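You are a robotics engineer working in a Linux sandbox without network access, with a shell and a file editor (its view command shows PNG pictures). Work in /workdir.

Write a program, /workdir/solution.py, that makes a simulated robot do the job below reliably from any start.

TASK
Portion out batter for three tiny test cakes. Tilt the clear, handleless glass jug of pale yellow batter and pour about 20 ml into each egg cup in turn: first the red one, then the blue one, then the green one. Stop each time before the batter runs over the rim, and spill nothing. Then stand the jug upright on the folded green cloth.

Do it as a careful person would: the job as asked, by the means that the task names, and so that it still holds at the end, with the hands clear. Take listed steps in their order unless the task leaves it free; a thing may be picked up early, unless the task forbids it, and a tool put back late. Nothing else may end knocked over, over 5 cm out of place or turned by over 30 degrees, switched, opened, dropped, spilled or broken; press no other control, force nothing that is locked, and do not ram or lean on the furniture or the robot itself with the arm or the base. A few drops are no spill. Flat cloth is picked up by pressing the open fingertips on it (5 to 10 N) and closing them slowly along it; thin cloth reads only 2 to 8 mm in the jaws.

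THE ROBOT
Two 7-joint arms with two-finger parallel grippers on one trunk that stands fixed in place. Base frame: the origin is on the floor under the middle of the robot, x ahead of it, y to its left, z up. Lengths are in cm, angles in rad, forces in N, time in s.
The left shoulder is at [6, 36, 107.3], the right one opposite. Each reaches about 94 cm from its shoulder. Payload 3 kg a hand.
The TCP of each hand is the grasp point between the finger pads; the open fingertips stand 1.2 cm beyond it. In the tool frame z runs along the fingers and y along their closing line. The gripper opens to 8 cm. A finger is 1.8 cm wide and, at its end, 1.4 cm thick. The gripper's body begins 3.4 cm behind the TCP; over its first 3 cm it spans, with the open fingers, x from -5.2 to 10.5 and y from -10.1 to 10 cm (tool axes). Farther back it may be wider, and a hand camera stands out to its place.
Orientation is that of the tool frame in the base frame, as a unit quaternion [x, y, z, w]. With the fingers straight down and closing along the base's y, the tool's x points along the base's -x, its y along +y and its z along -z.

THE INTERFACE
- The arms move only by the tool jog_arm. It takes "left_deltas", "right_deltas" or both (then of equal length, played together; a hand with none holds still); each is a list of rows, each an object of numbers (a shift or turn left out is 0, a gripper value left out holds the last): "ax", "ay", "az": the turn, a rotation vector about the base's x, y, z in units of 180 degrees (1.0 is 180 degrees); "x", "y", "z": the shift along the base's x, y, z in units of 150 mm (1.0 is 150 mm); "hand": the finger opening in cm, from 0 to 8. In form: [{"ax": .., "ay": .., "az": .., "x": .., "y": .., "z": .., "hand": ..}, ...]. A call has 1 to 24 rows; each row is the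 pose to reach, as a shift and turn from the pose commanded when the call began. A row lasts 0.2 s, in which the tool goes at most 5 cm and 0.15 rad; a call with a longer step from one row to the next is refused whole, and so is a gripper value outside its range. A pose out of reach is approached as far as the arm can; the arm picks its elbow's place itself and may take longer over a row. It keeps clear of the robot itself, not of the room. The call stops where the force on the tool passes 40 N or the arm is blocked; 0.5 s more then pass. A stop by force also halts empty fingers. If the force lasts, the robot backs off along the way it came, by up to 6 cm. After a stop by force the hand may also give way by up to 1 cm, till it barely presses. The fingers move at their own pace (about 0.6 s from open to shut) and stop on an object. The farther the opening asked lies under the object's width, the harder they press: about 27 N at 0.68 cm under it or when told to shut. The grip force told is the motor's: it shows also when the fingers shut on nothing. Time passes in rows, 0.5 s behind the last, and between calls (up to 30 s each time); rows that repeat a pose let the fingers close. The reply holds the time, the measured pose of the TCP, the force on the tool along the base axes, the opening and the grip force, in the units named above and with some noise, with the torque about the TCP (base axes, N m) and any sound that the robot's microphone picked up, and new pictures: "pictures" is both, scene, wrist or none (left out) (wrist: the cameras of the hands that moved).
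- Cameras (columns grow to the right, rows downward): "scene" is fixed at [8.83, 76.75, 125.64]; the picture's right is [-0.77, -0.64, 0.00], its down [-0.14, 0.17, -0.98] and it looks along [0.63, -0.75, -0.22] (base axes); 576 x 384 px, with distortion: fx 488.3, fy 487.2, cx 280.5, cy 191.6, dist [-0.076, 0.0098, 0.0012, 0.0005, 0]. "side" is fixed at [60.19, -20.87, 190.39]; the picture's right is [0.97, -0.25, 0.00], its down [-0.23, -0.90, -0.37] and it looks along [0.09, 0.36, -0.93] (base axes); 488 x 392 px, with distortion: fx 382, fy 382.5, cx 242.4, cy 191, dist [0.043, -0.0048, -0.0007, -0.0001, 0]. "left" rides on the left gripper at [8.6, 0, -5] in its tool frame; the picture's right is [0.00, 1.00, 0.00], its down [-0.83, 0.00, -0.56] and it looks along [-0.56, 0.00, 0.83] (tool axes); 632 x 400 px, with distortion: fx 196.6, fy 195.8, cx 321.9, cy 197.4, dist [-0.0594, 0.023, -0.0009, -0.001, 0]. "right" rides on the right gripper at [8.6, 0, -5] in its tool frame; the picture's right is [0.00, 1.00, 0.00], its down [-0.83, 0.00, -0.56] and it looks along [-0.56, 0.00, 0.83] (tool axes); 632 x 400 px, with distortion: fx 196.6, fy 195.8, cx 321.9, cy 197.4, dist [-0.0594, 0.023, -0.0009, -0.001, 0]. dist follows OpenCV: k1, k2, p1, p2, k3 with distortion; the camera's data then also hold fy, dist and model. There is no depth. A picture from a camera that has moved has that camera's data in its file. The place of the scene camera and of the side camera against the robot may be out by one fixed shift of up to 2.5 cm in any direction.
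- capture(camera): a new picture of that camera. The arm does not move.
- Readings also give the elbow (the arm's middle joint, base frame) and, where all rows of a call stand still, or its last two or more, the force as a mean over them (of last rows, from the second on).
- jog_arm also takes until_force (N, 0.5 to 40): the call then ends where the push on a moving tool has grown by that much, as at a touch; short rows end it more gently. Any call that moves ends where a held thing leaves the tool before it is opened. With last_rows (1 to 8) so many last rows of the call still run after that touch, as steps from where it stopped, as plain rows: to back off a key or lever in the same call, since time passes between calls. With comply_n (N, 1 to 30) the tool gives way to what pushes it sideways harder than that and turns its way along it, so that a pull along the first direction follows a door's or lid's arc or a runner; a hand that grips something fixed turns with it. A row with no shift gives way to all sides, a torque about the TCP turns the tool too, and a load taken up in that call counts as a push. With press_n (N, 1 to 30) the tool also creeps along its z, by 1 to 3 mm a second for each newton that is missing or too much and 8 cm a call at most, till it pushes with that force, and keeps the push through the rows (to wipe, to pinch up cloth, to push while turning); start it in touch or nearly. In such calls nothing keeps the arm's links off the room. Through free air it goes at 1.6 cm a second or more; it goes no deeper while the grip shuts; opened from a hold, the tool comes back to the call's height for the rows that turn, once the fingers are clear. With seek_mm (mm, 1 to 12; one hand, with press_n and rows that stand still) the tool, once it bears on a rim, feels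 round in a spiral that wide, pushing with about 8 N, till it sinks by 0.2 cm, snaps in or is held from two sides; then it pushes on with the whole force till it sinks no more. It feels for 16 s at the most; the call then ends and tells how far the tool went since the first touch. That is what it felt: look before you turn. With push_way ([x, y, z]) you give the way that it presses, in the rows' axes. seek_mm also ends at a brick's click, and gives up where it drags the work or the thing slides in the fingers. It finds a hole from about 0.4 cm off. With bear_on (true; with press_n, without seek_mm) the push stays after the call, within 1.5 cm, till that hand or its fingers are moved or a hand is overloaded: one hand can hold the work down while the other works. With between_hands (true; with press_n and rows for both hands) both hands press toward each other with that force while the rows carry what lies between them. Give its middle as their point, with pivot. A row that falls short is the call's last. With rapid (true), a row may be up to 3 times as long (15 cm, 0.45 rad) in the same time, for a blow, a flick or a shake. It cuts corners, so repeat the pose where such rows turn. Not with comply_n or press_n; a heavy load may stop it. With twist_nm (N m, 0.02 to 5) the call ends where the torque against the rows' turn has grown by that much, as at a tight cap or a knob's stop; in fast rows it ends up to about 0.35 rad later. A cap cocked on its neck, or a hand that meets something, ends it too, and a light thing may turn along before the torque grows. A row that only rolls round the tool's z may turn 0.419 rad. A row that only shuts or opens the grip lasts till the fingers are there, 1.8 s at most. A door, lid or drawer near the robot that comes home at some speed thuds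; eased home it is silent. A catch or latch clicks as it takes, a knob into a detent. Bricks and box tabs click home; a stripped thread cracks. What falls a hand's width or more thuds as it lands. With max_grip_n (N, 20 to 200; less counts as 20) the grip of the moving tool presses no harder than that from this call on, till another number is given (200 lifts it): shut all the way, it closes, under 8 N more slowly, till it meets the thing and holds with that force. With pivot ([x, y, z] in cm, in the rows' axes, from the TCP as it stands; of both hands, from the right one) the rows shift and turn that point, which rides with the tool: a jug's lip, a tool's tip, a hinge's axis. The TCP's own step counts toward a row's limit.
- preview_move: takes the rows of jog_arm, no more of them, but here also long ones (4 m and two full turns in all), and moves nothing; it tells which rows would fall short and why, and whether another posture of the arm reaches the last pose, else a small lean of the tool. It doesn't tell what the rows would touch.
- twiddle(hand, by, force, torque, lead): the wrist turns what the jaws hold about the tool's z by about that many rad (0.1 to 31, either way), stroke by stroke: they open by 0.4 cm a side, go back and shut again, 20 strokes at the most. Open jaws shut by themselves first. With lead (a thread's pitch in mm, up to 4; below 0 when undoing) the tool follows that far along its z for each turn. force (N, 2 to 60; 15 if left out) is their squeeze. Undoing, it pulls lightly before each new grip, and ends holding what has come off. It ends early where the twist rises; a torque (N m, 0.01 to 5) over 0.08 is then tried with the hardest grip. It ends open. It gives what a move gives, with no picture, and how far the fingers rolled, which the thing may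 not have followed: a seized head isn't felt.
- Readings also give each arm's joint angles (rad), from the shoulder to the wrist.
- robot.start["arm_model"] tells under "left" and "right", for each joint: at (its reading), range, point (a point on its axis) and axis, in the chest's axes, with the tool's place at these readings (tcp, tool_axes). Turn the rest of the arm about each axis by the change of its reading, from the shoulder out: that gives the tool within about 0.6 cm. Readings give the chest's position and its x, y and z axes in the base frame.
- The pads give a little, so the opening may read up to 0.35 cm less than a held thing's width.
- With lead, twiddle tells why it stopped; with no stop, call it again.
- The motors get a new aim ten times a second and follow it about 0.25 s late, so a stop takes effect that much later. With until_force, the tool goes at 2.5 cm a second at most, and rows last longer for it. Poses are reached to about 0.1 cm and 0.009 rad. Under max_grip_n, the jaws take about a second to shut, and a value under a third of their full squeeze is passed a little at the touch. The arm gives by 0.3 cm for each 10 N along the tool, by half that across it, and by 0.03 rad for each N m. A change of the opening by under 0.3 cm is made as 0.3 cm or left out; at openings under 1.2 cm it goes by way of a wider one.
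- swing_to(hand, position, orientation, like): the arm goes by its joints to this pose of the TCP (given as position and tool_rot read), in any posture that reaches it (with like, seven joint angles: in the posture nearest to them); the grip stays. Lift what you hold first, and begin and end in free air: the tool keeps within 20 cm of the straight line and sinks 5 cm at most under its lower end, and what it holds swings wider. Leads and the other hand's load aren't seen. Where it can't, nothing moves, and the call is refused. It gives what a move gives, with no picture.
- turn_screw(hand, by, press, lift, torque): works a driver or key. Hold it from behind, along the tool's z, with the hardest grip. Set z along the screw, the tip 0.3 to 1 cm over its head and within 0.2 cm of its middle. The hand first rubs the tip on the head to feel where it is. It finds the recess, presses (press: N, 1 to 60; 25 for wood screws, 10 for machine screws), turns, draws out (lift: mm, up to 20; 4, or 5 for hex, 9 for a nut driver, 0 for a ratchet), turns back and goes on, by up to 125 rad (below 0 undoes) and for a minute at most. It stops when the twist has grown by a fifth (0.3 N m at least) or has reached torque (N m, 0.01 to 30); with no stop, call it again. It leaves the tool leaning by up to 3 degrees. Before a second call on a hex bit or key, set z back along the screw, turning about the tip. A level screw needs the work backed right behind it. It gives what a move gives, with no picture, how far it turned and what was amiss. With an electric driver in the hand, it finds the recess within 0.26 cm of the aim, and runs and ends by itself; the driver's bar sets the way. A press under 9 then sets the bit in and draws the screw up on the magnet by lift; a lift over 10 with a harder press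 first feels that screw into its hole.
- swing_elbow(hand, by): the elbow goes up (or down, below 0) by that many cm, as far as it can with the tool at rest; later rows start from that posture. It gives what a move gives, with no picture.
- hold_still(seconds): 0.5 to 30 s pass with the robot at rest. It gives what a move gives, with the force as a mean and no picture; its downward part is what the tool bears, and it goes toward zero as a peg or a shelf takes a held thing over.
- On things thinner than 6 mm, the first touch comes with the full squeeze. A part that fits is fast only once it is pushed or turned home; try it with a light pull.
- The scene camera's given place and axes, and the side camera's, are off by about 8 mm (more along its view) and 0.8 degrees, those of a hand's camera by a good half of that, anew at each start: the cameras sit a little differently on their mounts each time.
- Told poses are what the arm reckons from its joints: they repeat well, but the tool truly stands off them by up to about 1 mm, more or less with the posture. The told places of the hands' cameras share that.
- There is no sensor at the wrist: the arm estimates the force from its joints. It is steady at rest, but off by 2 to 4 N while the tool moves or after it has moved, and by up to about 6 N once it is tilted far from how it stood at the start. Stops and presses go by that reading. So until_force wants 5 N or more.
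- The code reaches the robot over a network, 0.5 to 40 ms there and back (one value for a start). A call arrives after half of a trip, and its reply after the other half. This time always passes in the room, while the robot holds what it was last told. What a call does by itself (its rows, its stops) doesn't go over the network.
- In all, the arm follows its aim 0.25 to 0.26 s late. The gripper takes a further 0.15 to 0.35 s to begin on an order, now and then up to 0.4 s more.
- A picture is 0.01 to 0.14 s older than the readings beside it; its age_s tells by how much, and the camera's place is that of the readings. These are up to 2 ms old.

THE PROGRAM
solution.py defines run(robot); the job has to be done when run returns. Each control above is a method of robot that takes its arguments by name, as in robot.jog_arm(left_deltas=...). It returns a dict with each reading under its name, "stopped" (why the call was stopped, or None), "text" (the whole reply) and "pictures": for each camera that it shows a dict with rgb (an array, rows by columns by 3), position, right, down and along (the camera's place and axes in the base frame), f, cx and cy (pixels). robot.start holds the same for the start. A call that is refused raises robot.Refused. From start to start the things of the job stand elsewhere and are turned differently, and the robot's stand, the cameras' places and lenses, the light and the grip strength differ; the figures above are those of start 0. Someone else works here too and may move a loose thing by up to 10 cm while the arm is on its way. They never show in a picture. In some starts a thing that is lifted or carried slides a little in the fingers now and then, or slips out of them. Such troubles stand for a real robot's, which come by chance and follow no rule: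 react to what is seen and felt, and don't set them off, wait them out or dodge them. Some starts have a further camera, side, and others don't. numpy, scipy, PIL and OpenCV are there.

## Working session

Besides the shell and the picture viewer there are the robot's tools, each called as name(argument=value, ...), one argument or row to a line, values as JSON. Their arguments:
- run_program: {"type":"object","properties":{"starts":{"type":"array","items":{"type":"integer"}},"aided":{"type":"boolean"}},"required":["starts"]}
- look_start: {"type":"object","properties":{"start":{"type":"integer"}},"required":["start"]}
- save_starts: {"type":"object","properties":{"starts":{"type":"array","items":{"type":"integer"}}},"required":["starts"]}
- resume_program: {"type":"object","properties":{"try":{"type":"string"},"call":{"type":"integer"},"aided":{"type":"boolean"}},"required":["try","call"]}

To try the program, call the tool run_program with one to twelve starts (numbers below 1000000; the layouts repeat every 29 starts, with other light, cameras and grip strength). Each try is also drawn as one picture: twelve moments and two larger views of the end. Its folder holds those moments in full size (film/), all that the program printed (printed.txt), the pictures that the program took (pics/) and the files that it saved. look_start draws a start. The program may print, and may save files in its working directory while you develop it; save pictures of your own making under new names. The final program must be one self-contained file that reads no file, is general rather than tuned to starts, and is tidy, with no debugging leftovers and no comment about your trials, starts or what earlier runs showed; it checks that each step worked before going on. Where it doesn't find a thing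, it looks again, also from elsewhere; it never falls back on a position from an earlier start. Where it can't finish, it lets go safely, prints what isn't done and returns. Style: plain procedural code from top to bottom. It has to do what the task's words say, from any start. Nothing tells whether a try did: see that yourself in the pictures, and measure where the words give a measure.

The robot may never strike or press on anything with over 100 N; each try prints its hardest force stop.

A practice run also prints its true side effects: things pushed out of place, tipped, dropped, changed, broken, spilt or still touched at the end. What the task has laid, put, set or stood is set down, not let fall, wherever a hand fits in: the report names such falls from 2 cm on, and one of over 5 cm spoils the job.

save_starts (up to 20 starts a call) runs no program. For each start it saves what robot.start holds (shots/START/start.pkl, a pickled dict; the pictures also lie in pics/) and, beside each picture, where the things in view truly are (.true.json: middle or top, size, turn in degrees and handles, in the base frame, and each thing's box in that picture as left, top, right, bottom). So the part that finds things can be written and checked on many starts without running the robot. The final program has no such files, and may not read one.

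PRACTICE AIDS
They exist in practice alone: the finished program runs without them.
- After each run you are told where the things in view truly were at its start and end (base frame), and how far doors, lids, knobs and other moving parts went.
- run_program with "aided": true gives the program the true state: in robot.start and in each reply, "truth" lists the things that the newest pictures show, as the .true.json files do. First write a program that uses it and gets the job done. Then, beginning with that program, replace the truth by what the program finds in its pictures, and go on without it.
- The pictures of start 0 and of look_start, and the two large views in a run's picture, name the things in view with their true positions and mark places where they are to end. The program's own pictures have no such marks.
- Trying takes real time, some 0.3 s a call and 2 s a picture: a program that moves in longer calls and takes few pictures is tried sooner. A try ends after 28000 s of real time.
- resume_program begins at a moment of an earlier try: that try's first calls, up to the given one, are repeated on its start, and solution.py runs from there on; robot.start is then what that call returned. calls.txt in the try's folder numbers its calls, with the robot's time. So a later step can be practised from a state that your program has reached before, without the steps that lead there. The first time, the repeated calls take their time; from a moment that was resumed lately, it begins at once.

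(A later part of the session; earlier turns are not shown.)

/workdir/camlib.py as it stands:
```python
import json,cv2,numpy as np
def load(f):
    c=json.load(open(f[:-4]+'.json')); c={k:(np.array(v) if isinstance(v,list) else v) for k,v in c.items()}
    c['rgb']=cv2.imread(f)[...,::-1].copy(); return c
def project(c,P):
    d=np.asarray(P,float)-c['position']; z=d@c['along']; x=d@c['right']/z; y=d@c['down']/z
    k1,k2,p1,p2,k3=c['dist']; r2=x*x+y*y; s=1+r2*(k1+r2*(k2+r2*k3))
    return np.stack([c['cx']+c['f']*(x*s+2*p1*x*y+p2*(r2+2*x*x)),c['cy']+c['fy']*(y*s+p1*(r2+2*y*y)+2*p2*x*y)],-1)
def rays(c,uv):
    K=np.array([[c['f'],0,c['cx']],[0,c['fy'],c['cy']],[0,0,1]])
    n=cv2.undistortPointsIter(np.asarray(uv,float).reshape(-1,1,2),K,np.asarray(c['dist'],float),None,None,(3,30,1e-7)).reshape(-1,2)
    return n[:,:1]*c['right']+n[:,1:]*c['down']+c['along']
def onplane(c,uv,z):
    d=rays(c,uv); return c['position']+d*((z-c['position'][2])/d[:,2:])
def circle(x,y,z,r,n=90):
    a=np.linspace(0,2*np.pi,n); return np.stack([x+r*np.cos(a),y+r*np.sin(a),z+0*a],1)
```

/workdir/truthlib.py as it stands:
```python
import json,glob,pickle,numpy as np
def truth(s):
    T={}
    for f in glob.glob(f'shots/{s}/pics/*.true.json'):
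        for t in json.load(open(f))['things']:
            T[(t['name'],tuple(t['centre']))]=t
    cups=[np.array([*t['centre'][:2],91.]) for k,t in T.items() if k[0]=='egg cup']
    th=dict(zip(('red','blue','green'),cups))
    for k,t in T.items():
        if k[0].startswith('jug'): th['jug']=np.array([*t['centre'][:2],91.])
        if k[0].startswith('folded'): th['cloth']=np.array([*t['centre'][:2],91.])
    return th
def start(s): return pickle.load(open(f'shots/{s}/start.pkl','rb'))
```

View /workdir/pics/m2.png

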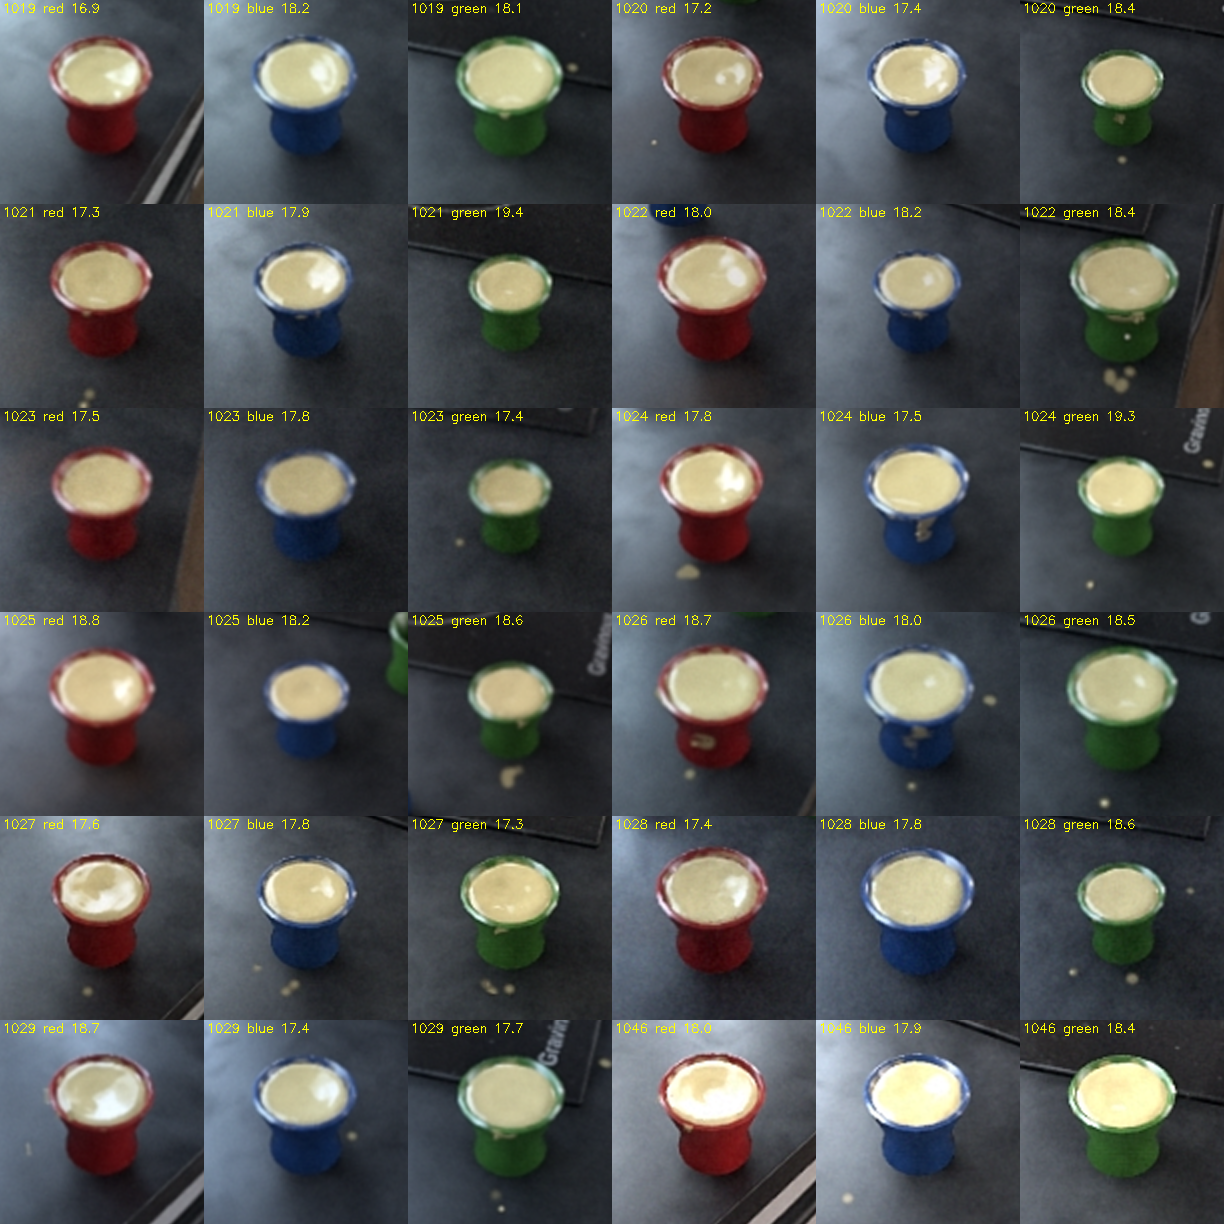

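View /workdir/pics/m.png

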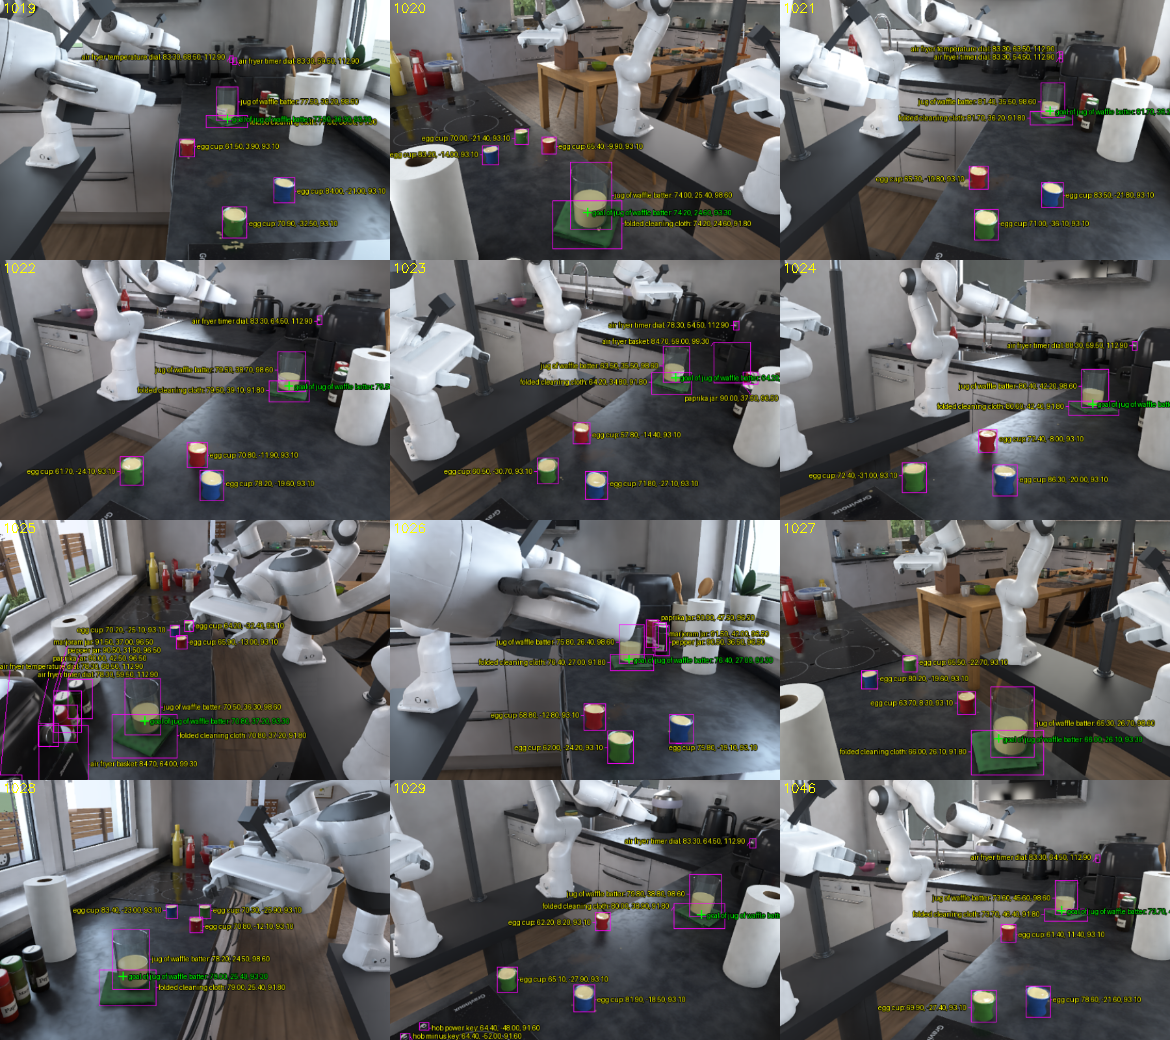

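```bash
cd /workdir && cmp solution.py solution_v33.py && echo same && wc -l solution.py && ls runs/033_start1019 && cat runs/033_start1019/printed.txt | tail -40 && cat t35.py | head -50 && cat seq.py | head -50
```

```text
same
1051 solution.py
calls.txt
film
film.png
pics
printed.txt
solution.py
The red cup holds about 17 ml.
The blue cup holds about 18 ml.
The green cup holds about 18 ml.
The jug stands on the cloth.
# top-down maps of the worktop round the cups, merged from the late pictures
from seq import *
from multiprocessing import Pool
num=lambda f:int(f.split('/')[-1].split('_')[0])
def one(d):
    b,G=groups_of(d)
    if len(G)<3: return None
    cups={}
    for name,g in G.items():
        pic=load(g[0],b); mount=camera_mount(pic)[0]; cups[name]=find(corrected(pic,mount),name)[0]
    rs=sorted(glob.glob(d+'/pics/*_right.png'),key=num); br=colour_cast(camlib.load(rs[0])); mr=camera_mount(load(rs[2],br))[0]
    late=[f for f in sorted(glob.glob(d+'/pics/*.png'),key=num) if num(f)>=num(G['green'][-1])]
    pics=[corrected(load(f,b),mount) if 'left' in f else corrected(load(f,br),mr) for f in late]
    tiles=[]
    for name,c in cups.items():
        cand=[]
        for p in pics:
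            f=find(p,name,c)
            if f and apart(f[0],c)<1.5: cand.append((np.linalg.norm(p['position']-c),p,f[0]))
        cand.sort(key=lambda t:t[0]); t=np.zeros((140,140,3),np.uint8)
        if cand:
            dist,p,f=cand[0]; u,v=project(p,np.array([f+UP])); r=int(6*196/dist)+2
            t=label(cv2.resize(cv2.getRectSubPix(p['rgb'],(2*r,2*r),(float(u[0]),float(v[0]))),(140,140),interpolation=cv2.INTER_CUBIC),f'{d[5:8]}_{d[14:]} {cup_volume(p,name,f):.1f} d{dist:.0f}')
        tiles.append(t)
    return np.hstack(tiles)
if __name__=='__main__':
    with Pool(2) as P: res=P.map(one,[d for a in sys.argv[1:] for d in sorted(glob.glob(f'runs/{a}_start*'))])
    sheet([r for r in res if r is not None],3)
from lib import *
import sys,glob
def groups_of(d):
    fs=sorted(glob.glob(d+'/pics/*_left.png'),key=lambda f:int(f.split('/')[-1].split('_')[0]))
    b=colour_cast(camlib.load(fs[0])); groups=[]
    for f in fs:
        p=np.array(json.load(open(f[:-4]+'.json'))['position'])
        if groups and np.linalg.norm(p-groups[-1][0])<0.5: groups[-1][1].append(f)
        else: groups.append((p,[f]))
    return b,dict(zip(CUPS,[g[1] for g in groups if len(g[1])>10][-3:]))
if __name__=='__main__':
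  tiles=[]
  for arg in sys.argv[1:]:
    run,name,a,z=arg.split(':'); b,G=groups_of('runs/'+run); g=G[name]
    pic=load(g[0],b); mount=camera_mount(pic)[0]; cup=find(corrected(pic,mount),name)[0]
    print(arg,len(g),[round(float(cup_volume(corrected(load(f,b),mount),name,cup)),1) for f in g])
    for i in np.linspace(int(a),min(int(z),len(g)-1),21).round().astype(int):
        p=corrected(load(g[i],b),mount); u,v=project(p,np.array([cup+UP*4]))
        im=cv2.getRectSubPix(p['rgb'],(80,100),(float(u[0]),float(v[0])))
        tiles.append(label(cv2.resize(im,None,fx=2,fy=2,interpolation=cv2.INTER_CUBIC),f'{i} {cup_volume(p,name,cup):.1f}'))
  sheet(tiles,7)
```

View /workdir/runs/033_start1019/film.png

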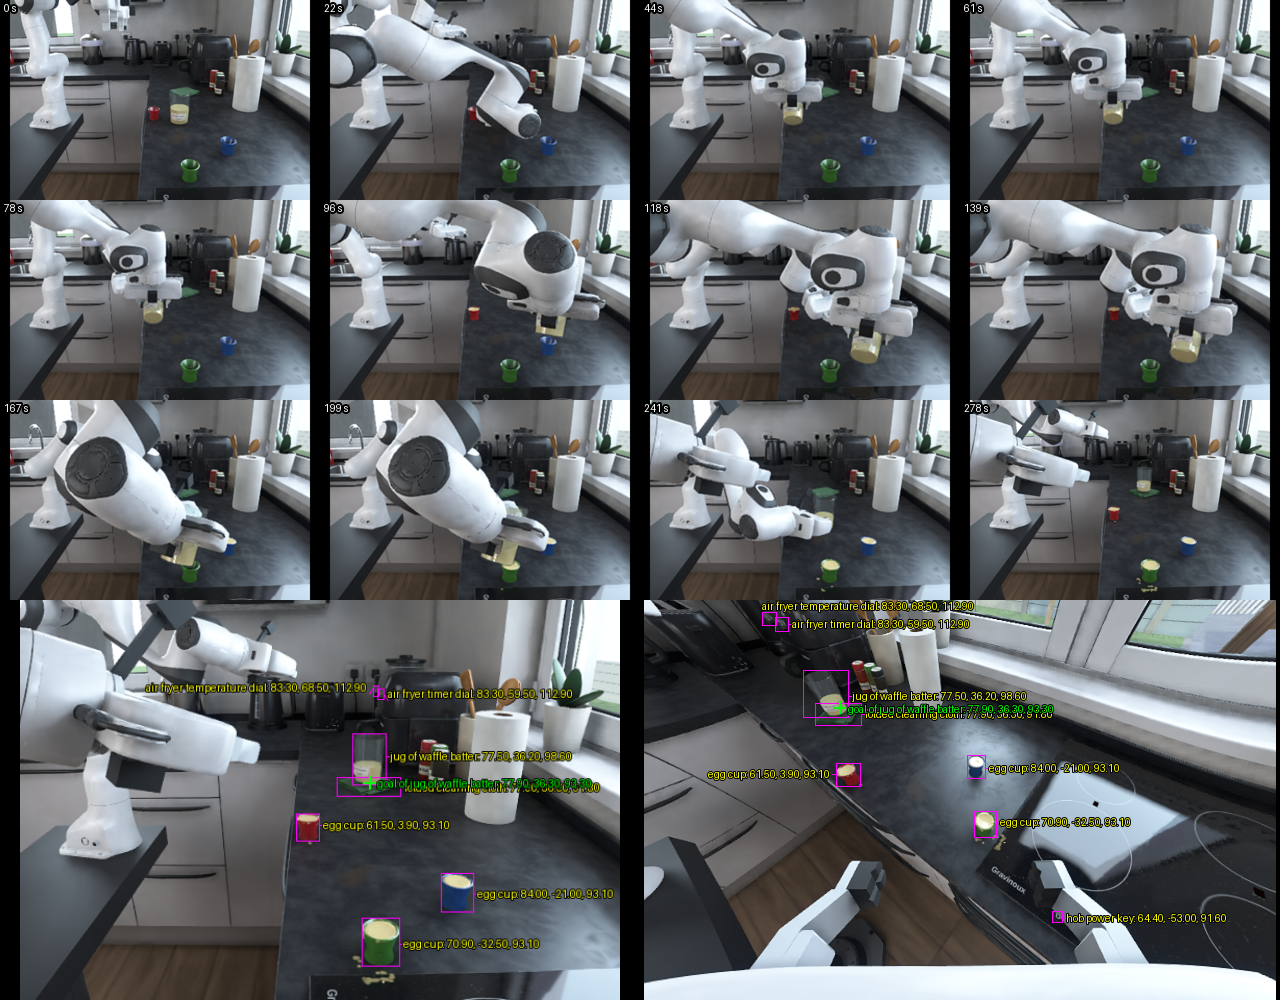

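```bash
cd /workdir && python3 seq.py 033_start1019:green:0:60 && ls -la pics/m.png && ls runs/033_start1019/film && grep -n "def sheet" -A12 lib.py
```

```text
033_start1019:green:0:60 24 [0.0, 0.0, 0.0, 0.0, 0.0, 0.0, 0.0, 0.0, 0.0, 1.8, 3.1, 4.0, 4.5, 6.7, 7.1, 8.9, 8.9, 9.9, 10.7, 12.1, 12.8, 14.4, 15.8, 18.1]
-rw-r--r-- 1 agent agent 812287 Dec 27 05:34 pics/m.png
00_0s.png
01_22s.png
02_44s.png
03_61s.png
04_78s.png
05_96s.png
06_118s.png
07_139s.png
08_167s.png
09_199s.png
10_241s.png
11_278s.png
20:def sheet(tiles,cols,f='/workdir/pics/m.png'):
21-    tiles=list(tiles)
22-    while len(tiles)%cols: tiles.append(tiles[0]*0)
23-    cv2.imwrite(f,np.vstack([np.hstack(tiles[i:i+cols]) for i in range(0,len(tiles),cols)])[...,::-1])
24-def label(im,t): cv2.putText(im,t,(2,12),0,0.42,(255,255,0),1); return im
```

```bash
cd /workdir && sed -n 1,330p solution.py
```

```text
"""Pour 20 ml of batter into each of three egg cups and stand the jug on the cloth.

The right hand takes the jug from the side and tips it forward over each cup, while
the left hand's camera watches the level rise. Where the right arm cannot get at the
jug or the cloth, the left arm carries the jug for that stretch.
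Lengths are in cm, angles in degrees, volumes in ml.
"""
from itertools import product

import cv2
import numpy as np
from scipy.optimize import least_squares
from scipy.spatial.transform import Rotation

TOP = 91.0                                  # height of the worktop
UP = np.array([0.0, 0.0, 1.0])
LIFT = np.r_[UP, 0, 0, 0]                   # raises a pose
RIGHT_SHOULDER = np.array([6.0, -36.0])
HANDS = ("left", "right")
CUPS = ("red", "blue", "green")
PORTION = 17.8                              # as near to 20 as stays under the rim
SHORT = 16.3                                # a cup with less than this is topped up

CUP_HEIGHT, CUP_RADIUS = 4.3, 2.27
CUP_FOOT, CUP_RIM = (0.1, 1.85), (4.2, 2.3)  # height and radius of its outline's two rings
CUP_LEVELS = (0.0, 2.55, 3.1, 3.45, 3.8, 4.0, CUP_HEIGHT)
CUP_INSIDE = (1.45, 1.36, 1.56, 1.69, 1.81, 1.91, 2.05)     # radius at those levels
CUP_HOLDS = (0.0, 3.6, 7.0, 9.7, 12.7, 15.0, 19.7)          # volume up to them
JUG_HEIGHT, JUG_RADIUS = 12.0, 4.05
JUG_INSIDE, JUG_TAPER = 3.35, 0.045         # inner radius at the foot; widening per cm
CLOTH_HEIGHT, CLOTH_SIDE, CLOTH_RADIUS = 1.7, 13.5, 8.5

GRIP_HEIGHT = 5.9                           # the tapered jug fits the jaws only low down
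GRIP_PITCH = 12.0                           # lifts the hand's body over the cups
GRIP_DEPTH = 0.95                           # the jug's axis beyond the TCP when it meets the palm
EMPTY, WEDGED = 6.5, 7.93                   # jaw openings: without the jug; high up on it
STAND_OFF = 5.8                             # from here back the fingers clear the jug
CARRY_TILT = 28.0                           # well short of the tilt at which batter runs
LIP_PAST = 0.9                              # the stream clings and falls this far behind the lip
SKEWS = (0, 18, 35)                         # ways to tip the jug, to the left of straight ahead
OVER_CUPS, OVER_JUG = 10.0, 13.5            # lifts that take the jug or a hand over things
POURER = ("right", 1)                       # the hand and bend that reach every cup
NUDGE = 0.45                                # the palm pushes the jug this far to seat it
AFTER_FLOW = 0.6                            # what still drips once the jug is tipped back
OFF_COURSE = np.array([0.6, 0.6, 0.6, 2.5, 2.5, 2.5])
CAMERA = np.array([8.62, 0.0, -5.14])       # hand camera in the tool frame
CAMERA_AXES = np.array([[0, 1, 0], [-0.8267, 0, -0.5626], [-0.5626, 0, 0.8267]])
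FINGER_EDGES = (((6.71, -3.25), (6.71, -2.3)), ((6.71, -2.3), (5.62, -0.68)),   # tool y and z
                ((5.47, -0.65), (5.44, 0.9)), ((5.44, 0.9), (4.95, 0.9)),
                ((4.95, 0.9), (4.97, -0.65)))


class GiveUp(Exception):
    """The job cannot be carried on."""


class Setback(GiveUp):
    """A step went wrong but may be tried again."""


# ---------------------------------------------------------------- arm geometry
# A pose is x, y, z of the TCP, the fingers' heading, and how far a jug in them would be
# tipped forward (tilt) and to the left (bank). The hand's camera is always on top.

def way(heading):
    """Level unit vector."""
    return np.array([np.cos(np.radians(heading)), np.sin(np.radians(heading)), 0.0])


def bearing(vector):
    return np.degrees(np.arctan2(vector[1], vector[0]))


def apart(place, other):
    return np.linalg.norm(place[:2] - other[:2])


def turn(rotvec):
    return cv2.Rodrigues(np.asarray(rotvec, float))[0]


def turn_between(start, end):
    return Rotation.from_matrix(end @ start.T).as_rotvec()


def jug_axes(heading, tilt, bank):
    """The held jug's up, right and ahead."""
    ahead, right = way(heading), way(heading - 90)
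    return turn(-np.radians(tilt * right + bank * ahead)) @ np.column_stack([UP, right, ahead])


def tool_axes(heading, tilt, bank):
    return jug_axes(heading, tilt, bank) @ turn([0, -np.radians(GRIP_PITCH), 0])


def arm_model(start, hand):
    told = start["arm_model"][hand]
    chest, axes = np.array(start["chest position"]), np.array(start["chest axes"])
    spins = np.array(told["axis"]) @ axes
    return {"hand": hand, "side": 1 if hand == "right" else -1,
            "at": np.array(told["at"]), "range": np.array(told["range"]).T,
            "points": np.array(told["point"]) @ axes + chest,
            "spins": spins / np.linalg.norm(spins, axis=1, keepdims=True),
            "tcp": np.array(told["tcp"]) @ axes + chest,
            "axes": (np.array(told["tool_axes"]) @ axes).T}


def forward(arm, joints):
    """TCP, tool axes, and each joint's point and axis."""
    rot, shift, points, spins = np.eye(3), np.zeros(3), [], []
    for point, spin, angle in zip(arm["points"], arm["spins"], joints - arm["at"]):
        points.append(rot @ point + shift)
        spins.append(rot @ spin)
        step = turn(spins[-1] * angle)
        rot, shift = step @ rot, step @ (shift - points[-1]) + points[-1]
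    return rot @ arm["tcp"] + shift, rot @ arm["axes"], np.array(points), np.array(spins)


def outward(arm, place):
    """Heading from the shoulder to a place."""
    return bearing(place - arm["points"][0])


def posture(arm, pose, bend):
    """Joint angles for a pose, or None. bend is +1 with the wrist on the arm's outer side
    and -1 with it on the inner side; a hand that holds the jug cannot change between them."""
    place, axes = pose[:3], tool_axes(*pose[3:])
    roll = np.interp(pose[4] + GRIP_PITCH, [0, 70], [2.1, 0.8])
    joints = np.array([np.radians(outward(arm, place)) * arm["side"], 0.5, 0.0, 1.7,
                       bend * roll, 0.9, bend * (2.7 - roll)])
    low, high = arm["range"] + [[0.1], [-0.1]]
    low[[3, 5]] = 0.65, 0.4                 # a straight elbow or wrist lets the arm wander
    for _ in range(30):
        tcp, tool, points, spins = forward(arm, joints)
        error = np.r_[(place - tcp) / 30, turn_between(tool, axes)]
        if np.abs(error).max() < 2e-3:
            return joints if abs(joints[2]) < 0.6 else None
        jacobian = np.vstack([np.cross(spins, tcp - points).T / 30, spins.T])
        jacobian[:, 2] *= 0.6
        step = jacobian.T @ np.linalg.solve(jacobian @ jacobian.T + 0.002 * np.eye(6), error)
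        step[2] *= 0.6
        joints = np.clip(joints + step * min(1, 0.5 / np.abs(step).max()), low, high)
    return None


HAND_BALLS = np.array(
    [[0, y, z, radius] for y in (-7.8, -4.5, 4.5, 7.8) for z, radius in ((-5.2, 1.9), (-8.2, 2.55))]
    + [[0, y, z, 1.1] for y in (-4.7, -5.6, 4.7, 5.6) for z in (0.2, -2.3)]
    + [[-3.2, y, z, 2.0] for y in (-1.5, 1.5) for z in (-5.5, -7.5)]
    + [[0, 0, z, 4.6] for z in (-13, -17.5, -22)] + [[8.6, 0, -5.5, 2.3], [0, 6.5, -13, 3.0]])


def arm_balls(arm, joints):
    """Hand, wrist and forearm as rows of x, y, z, radius."""
    tcp, tool, points, spins = forward(arm, joints)
    wrist, elbow = points[4], points[3]
    back = spins[4] * np.sign(spins[4] @ (elbow - wrist))
    links = [[*(wrist + back * along + spins[5] * aside), radius] for along, aside, radius in
             ((0, 0, 5.2), (0, 7.5, 4.5), (7, 8, 3.5), (14, 6, 4), (22, 1, 6), (30, 0, 6))]
    return np.vstack([np.c_[tcp + HAND_BALLS[:, :3] @ tool.T, HAND_BALLS[:, 3]],
                      links, [*elbow, 7]])


def swept_balls(arm, poses, bend):
    """The arm's balls at all these poses, or None if it does not reach one of them."""
    balls = []
    for pose in poses:
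        joints = posture(arm, pose, bend)
        if joints is None:
            return None
        balls.append(arm_balls(arm, joints))
    return np.vstack(balls)


def jug_balls(pose):
    """The held jug as rows of x, y, z, radius."""
    angles = np.radians(np.arange(0, 360, 30))
    local = [[x - GRIP_HEIGHT, radius * np.sin(a), GRIP_DEPTH + radius * np.cos(a)]
             for x, radius in ((0.6, 3.2), (2.5, 3.3), (4.5, 3.4), (7, 3.5), (11.4, 3.6))
             for a in angles]
    return np.c_[pose[:3] + local @ jug_axes(*pose[3:]).T, np.full(len(local), 0.6)]


def gap_to_things(balls, things, skip=()):
    """Least distance from the balls to the things on the worktop, taken as upright drums."""
    least = 99.0
    for name, place in things.items():
        if name not in skip:
            radius, height = {"jug": (JUG_RADIUS + 0.2, JUG_HEIGHT),
                              "cloth": (CLOTH_RADIUS, CLOTH_HEIGHT)
                              }.get(name, (CUP_RADIUS, CUP_HEIGHT))
            aside = np.linalg.norm(balls[:, :2] - place[:2], axis=1) - radius
            above = balls[:, 2] - place[2] - height
            gaps = np.hypot(np.maximum(aside, 0), np.maximum(above, 0)) - balls[:, 3]
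            least = min(least, gaps.min())
    return least


def gap_to_room(balls, things):
    """Least distance to the kitchen's clutter, which may stand anywhere behind the job's
    things or beside them to the left; negative if the wrist would touch the worktop."""
    places = np.array(list(things.values()))
    behind = places[:, 0].max() + 10 - balls[:, 0]
    beside = np.maximum(places[:, 1].max() + 12 - balls[:, 1], places[:, 0].min() + 8 - balls[:, 0])
    if (balls[:, 2] - balls[:, 3]).min() < TOP + 0.5:
        return -1.0
    return (np.minimum(behind, beside) - balls[:, 3]).min()


def gap_between(balls, others):
    distances = np.linalg.norm(balls[:, None, :3] - others[None, :, :3], axis=2)
    return (distances - balls[:, None, 3] - others[None, :, 3]).min()


# ---------------------------------------------------------------- choosing poses

def perch(arm, bend, aside=40.0):
    """A pose high in front of the worktop, aside from the robot's middle."""
    place = np.array([54.0, -aside * arm["side"], TOP + 30])
    return np.r_[place, outward(arm, place) + 42 * arm["side"] * bend, 8, 0]


def grip_pose(foot, heading, back=GRIP_DEPTH, rise=0.0):
    """The hand at a jug that stands at foot."""
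    return np.r_[foot - way(heading) * back + UP * (GRIP_HEIGHT + rise), heading, 0, 0]


def plan_grip(arm, bend, foot, things):
    """Best way to take or leave the jug at foot, as (score, heading), or None."""
    choices = []
    skip = ("jug", "cloth") if foot[2] > TOP + 0.5 else ("jug",)
    for slant in range(26, 80, 5):
        heading = outward(arm, foot) + arm["side"] * bend * slant
        gap = 3.0
        for back in (GRIP_DEPTH - 0.6, 3.0, STAND_OFF):
            joints = posture(arm, grip_pose(foot, heading, back), bend)
            if joints is None or abs(joints[4]) > 2.65:
                break
            balls = arm_balls(arm, joints)
            gap = min(gap, gap_to_things(balls, things, skip),
                      gap_to_room(balls, {**things, "spot": foot}))
            if gap < 0.5:
                break
        else:
            choices.append((gap - 0.02 * abs(slant - 42), heading))
    return max(choices, default=None)


def pour_pose(cup, style, tilt):
    """The hand with the jug's lip over the cup. The jug's foot sinks from above the cups to
    just above the worktop while it is tipped. style is the hand's heading, how far to the
    left of that the jug is tipped, and an extra height."""
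    heading, skew, rise = style
    foot = np.interp(tilt, [CARRY_TILT, 48], [8.5, 1.0])
    height = max(foot + JUG_HEIGHT * np.cos(np.radians(tilt)), CUP_HEIGHT + 3.0) + rise
    ahead, left = way(skew)[:2]
    angles = heading, tilt * ahead, tilt * left
    lip = jug_axes(*angles) @ [JUG_HEIGHT - GRIP_HEIGHT, -JUG_RADIUS * left,
                               GRIP_DEPTH + JUG_RADIUS * ahead]
    return np.r_[cup + way(heading + skew) * LIP_PAST + UP * height - lip, angles]


def watch_choices(arm, cup, things):
    """Poses from which the left camera looks into a cup, as (cost, pose, side, balls): side
    is the camera's bearing from the cup, and the balls cover the arm on its way there."""
    choices = []
    for side, distance, askew in product(range(60, 166, 15), (13, 16, 19, 22, 26), (0, 25)):
        angles = side - 180 + askew, 12, 0
        camera = cup + way(side) * distance + UP * (CUP_HEIGHT + distance)
        pose = np.r_[camera - tool_axes(*angles) @ CAMERA, angles]
        if outward(arm, pose[:3]) - pose[3] < 15:
            continue
        balls = swept_balls(arm, [pose, pose + 8 * LIFT], 1)
        if (balls is not None and gap_to_things(balls, things, ("jug",)) > 2.5
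                and gap_to_room(balls, things) > 0):
            choices.append((distance + askew / 25, pose, side, balls))
    return choices


def onset(level):
    """The tilt at which batter starts to run out of the jug."""
    return 90 - 4.85 * level


def plan_pour(arms, name, things, tilt):
    """The style of pouring into a cup and the pose to watch it from, or None. The batter is
    expected to start running at tilt. Tipping the jug askew lets the arm reach farther."""
    arm, cup = arms["right"], things[name]
    watches, choices = watch_choices(arms["left"], cup, things), []
    for rise, skew in product((0.0, 1.0, 2.0, 3.0, 4.5), SKEWS):
        for slant in range(29, 102, 3):
            style = outward(arm, cup) + slant, skew, rise
            poses = [pour_pose(cup, style, angle)
                     for angle in (tilt + 7, tilt - 2, 48, 42, CARRY_TILT)]
            jug = np.vstack([jug_balls(pose) for pose in poses])
            gap = gap_to_things(jug, things, ("jug", name))
            balls = swept_balls(arm, poses, POURER[1]) if gap > 0.9 else None
            if (balls is None or gap_to_room(balls, things) < 0
                    or gap_to_things(balls, things, ("jug",)) < 0.9):
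                continue
            balls = np.vstack([balls, jug[::3]])
            for cost, pose, side, watcher in watches:
                facing = side - style[0] - skew     # 0 from the front, 90 from the jug's side
                room = gap_between(balls, watcher)
                cost += (0.15 * max(0, facing - 75) + 0.1 * max(0, 50 - facing)
                         + 3 * max(0, 2.5 - gap) + max(0, 6 - room))
                if facing < 115 and room > 3.5:
                    choices.append((cost, style, pose))
        if choices:
            return min(choices, key=lambda choice: choice[0])[1:]
    return None


def plan_spot(arms, giver, takers, things):
    """A free place on the worktop where giver can leave the jug and one of takers get it,
    or None. Each of these is a hand and its bend."""
    places = np.array(list(things.values()))
    low, high = places.min(axis=0), places.max(axis=0)
    spots = table_of(np.arange(low[0] + 5, max(high[0], low[0] + 16), 3),
                     np.arange(max(low[1], -22), 28, 3), TOP).reshape(-1, 3)
    best = (0.0, None)
    for spot in sorted(spots, key=lambda spot: apart(spot, places.mean(axis=0))):
        room = gap_to_things(np.array([[*spot, JUG_RADIUS]]), things, ("jug",)) - 2.5
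        given = room > best[0] and plan_grip(arms[giver[0]], giver[1], spot, things)
        if given and given[0] > best[0]:
            taken = [plan_grip(arms[hand], bend, spot, things) or (0,) for hand, bend in takers]
            score = min(room, given[0], max(taken)[0])
            if score > best[0]:
                best = (score, spot)
        if best[0] > 2.2:
```

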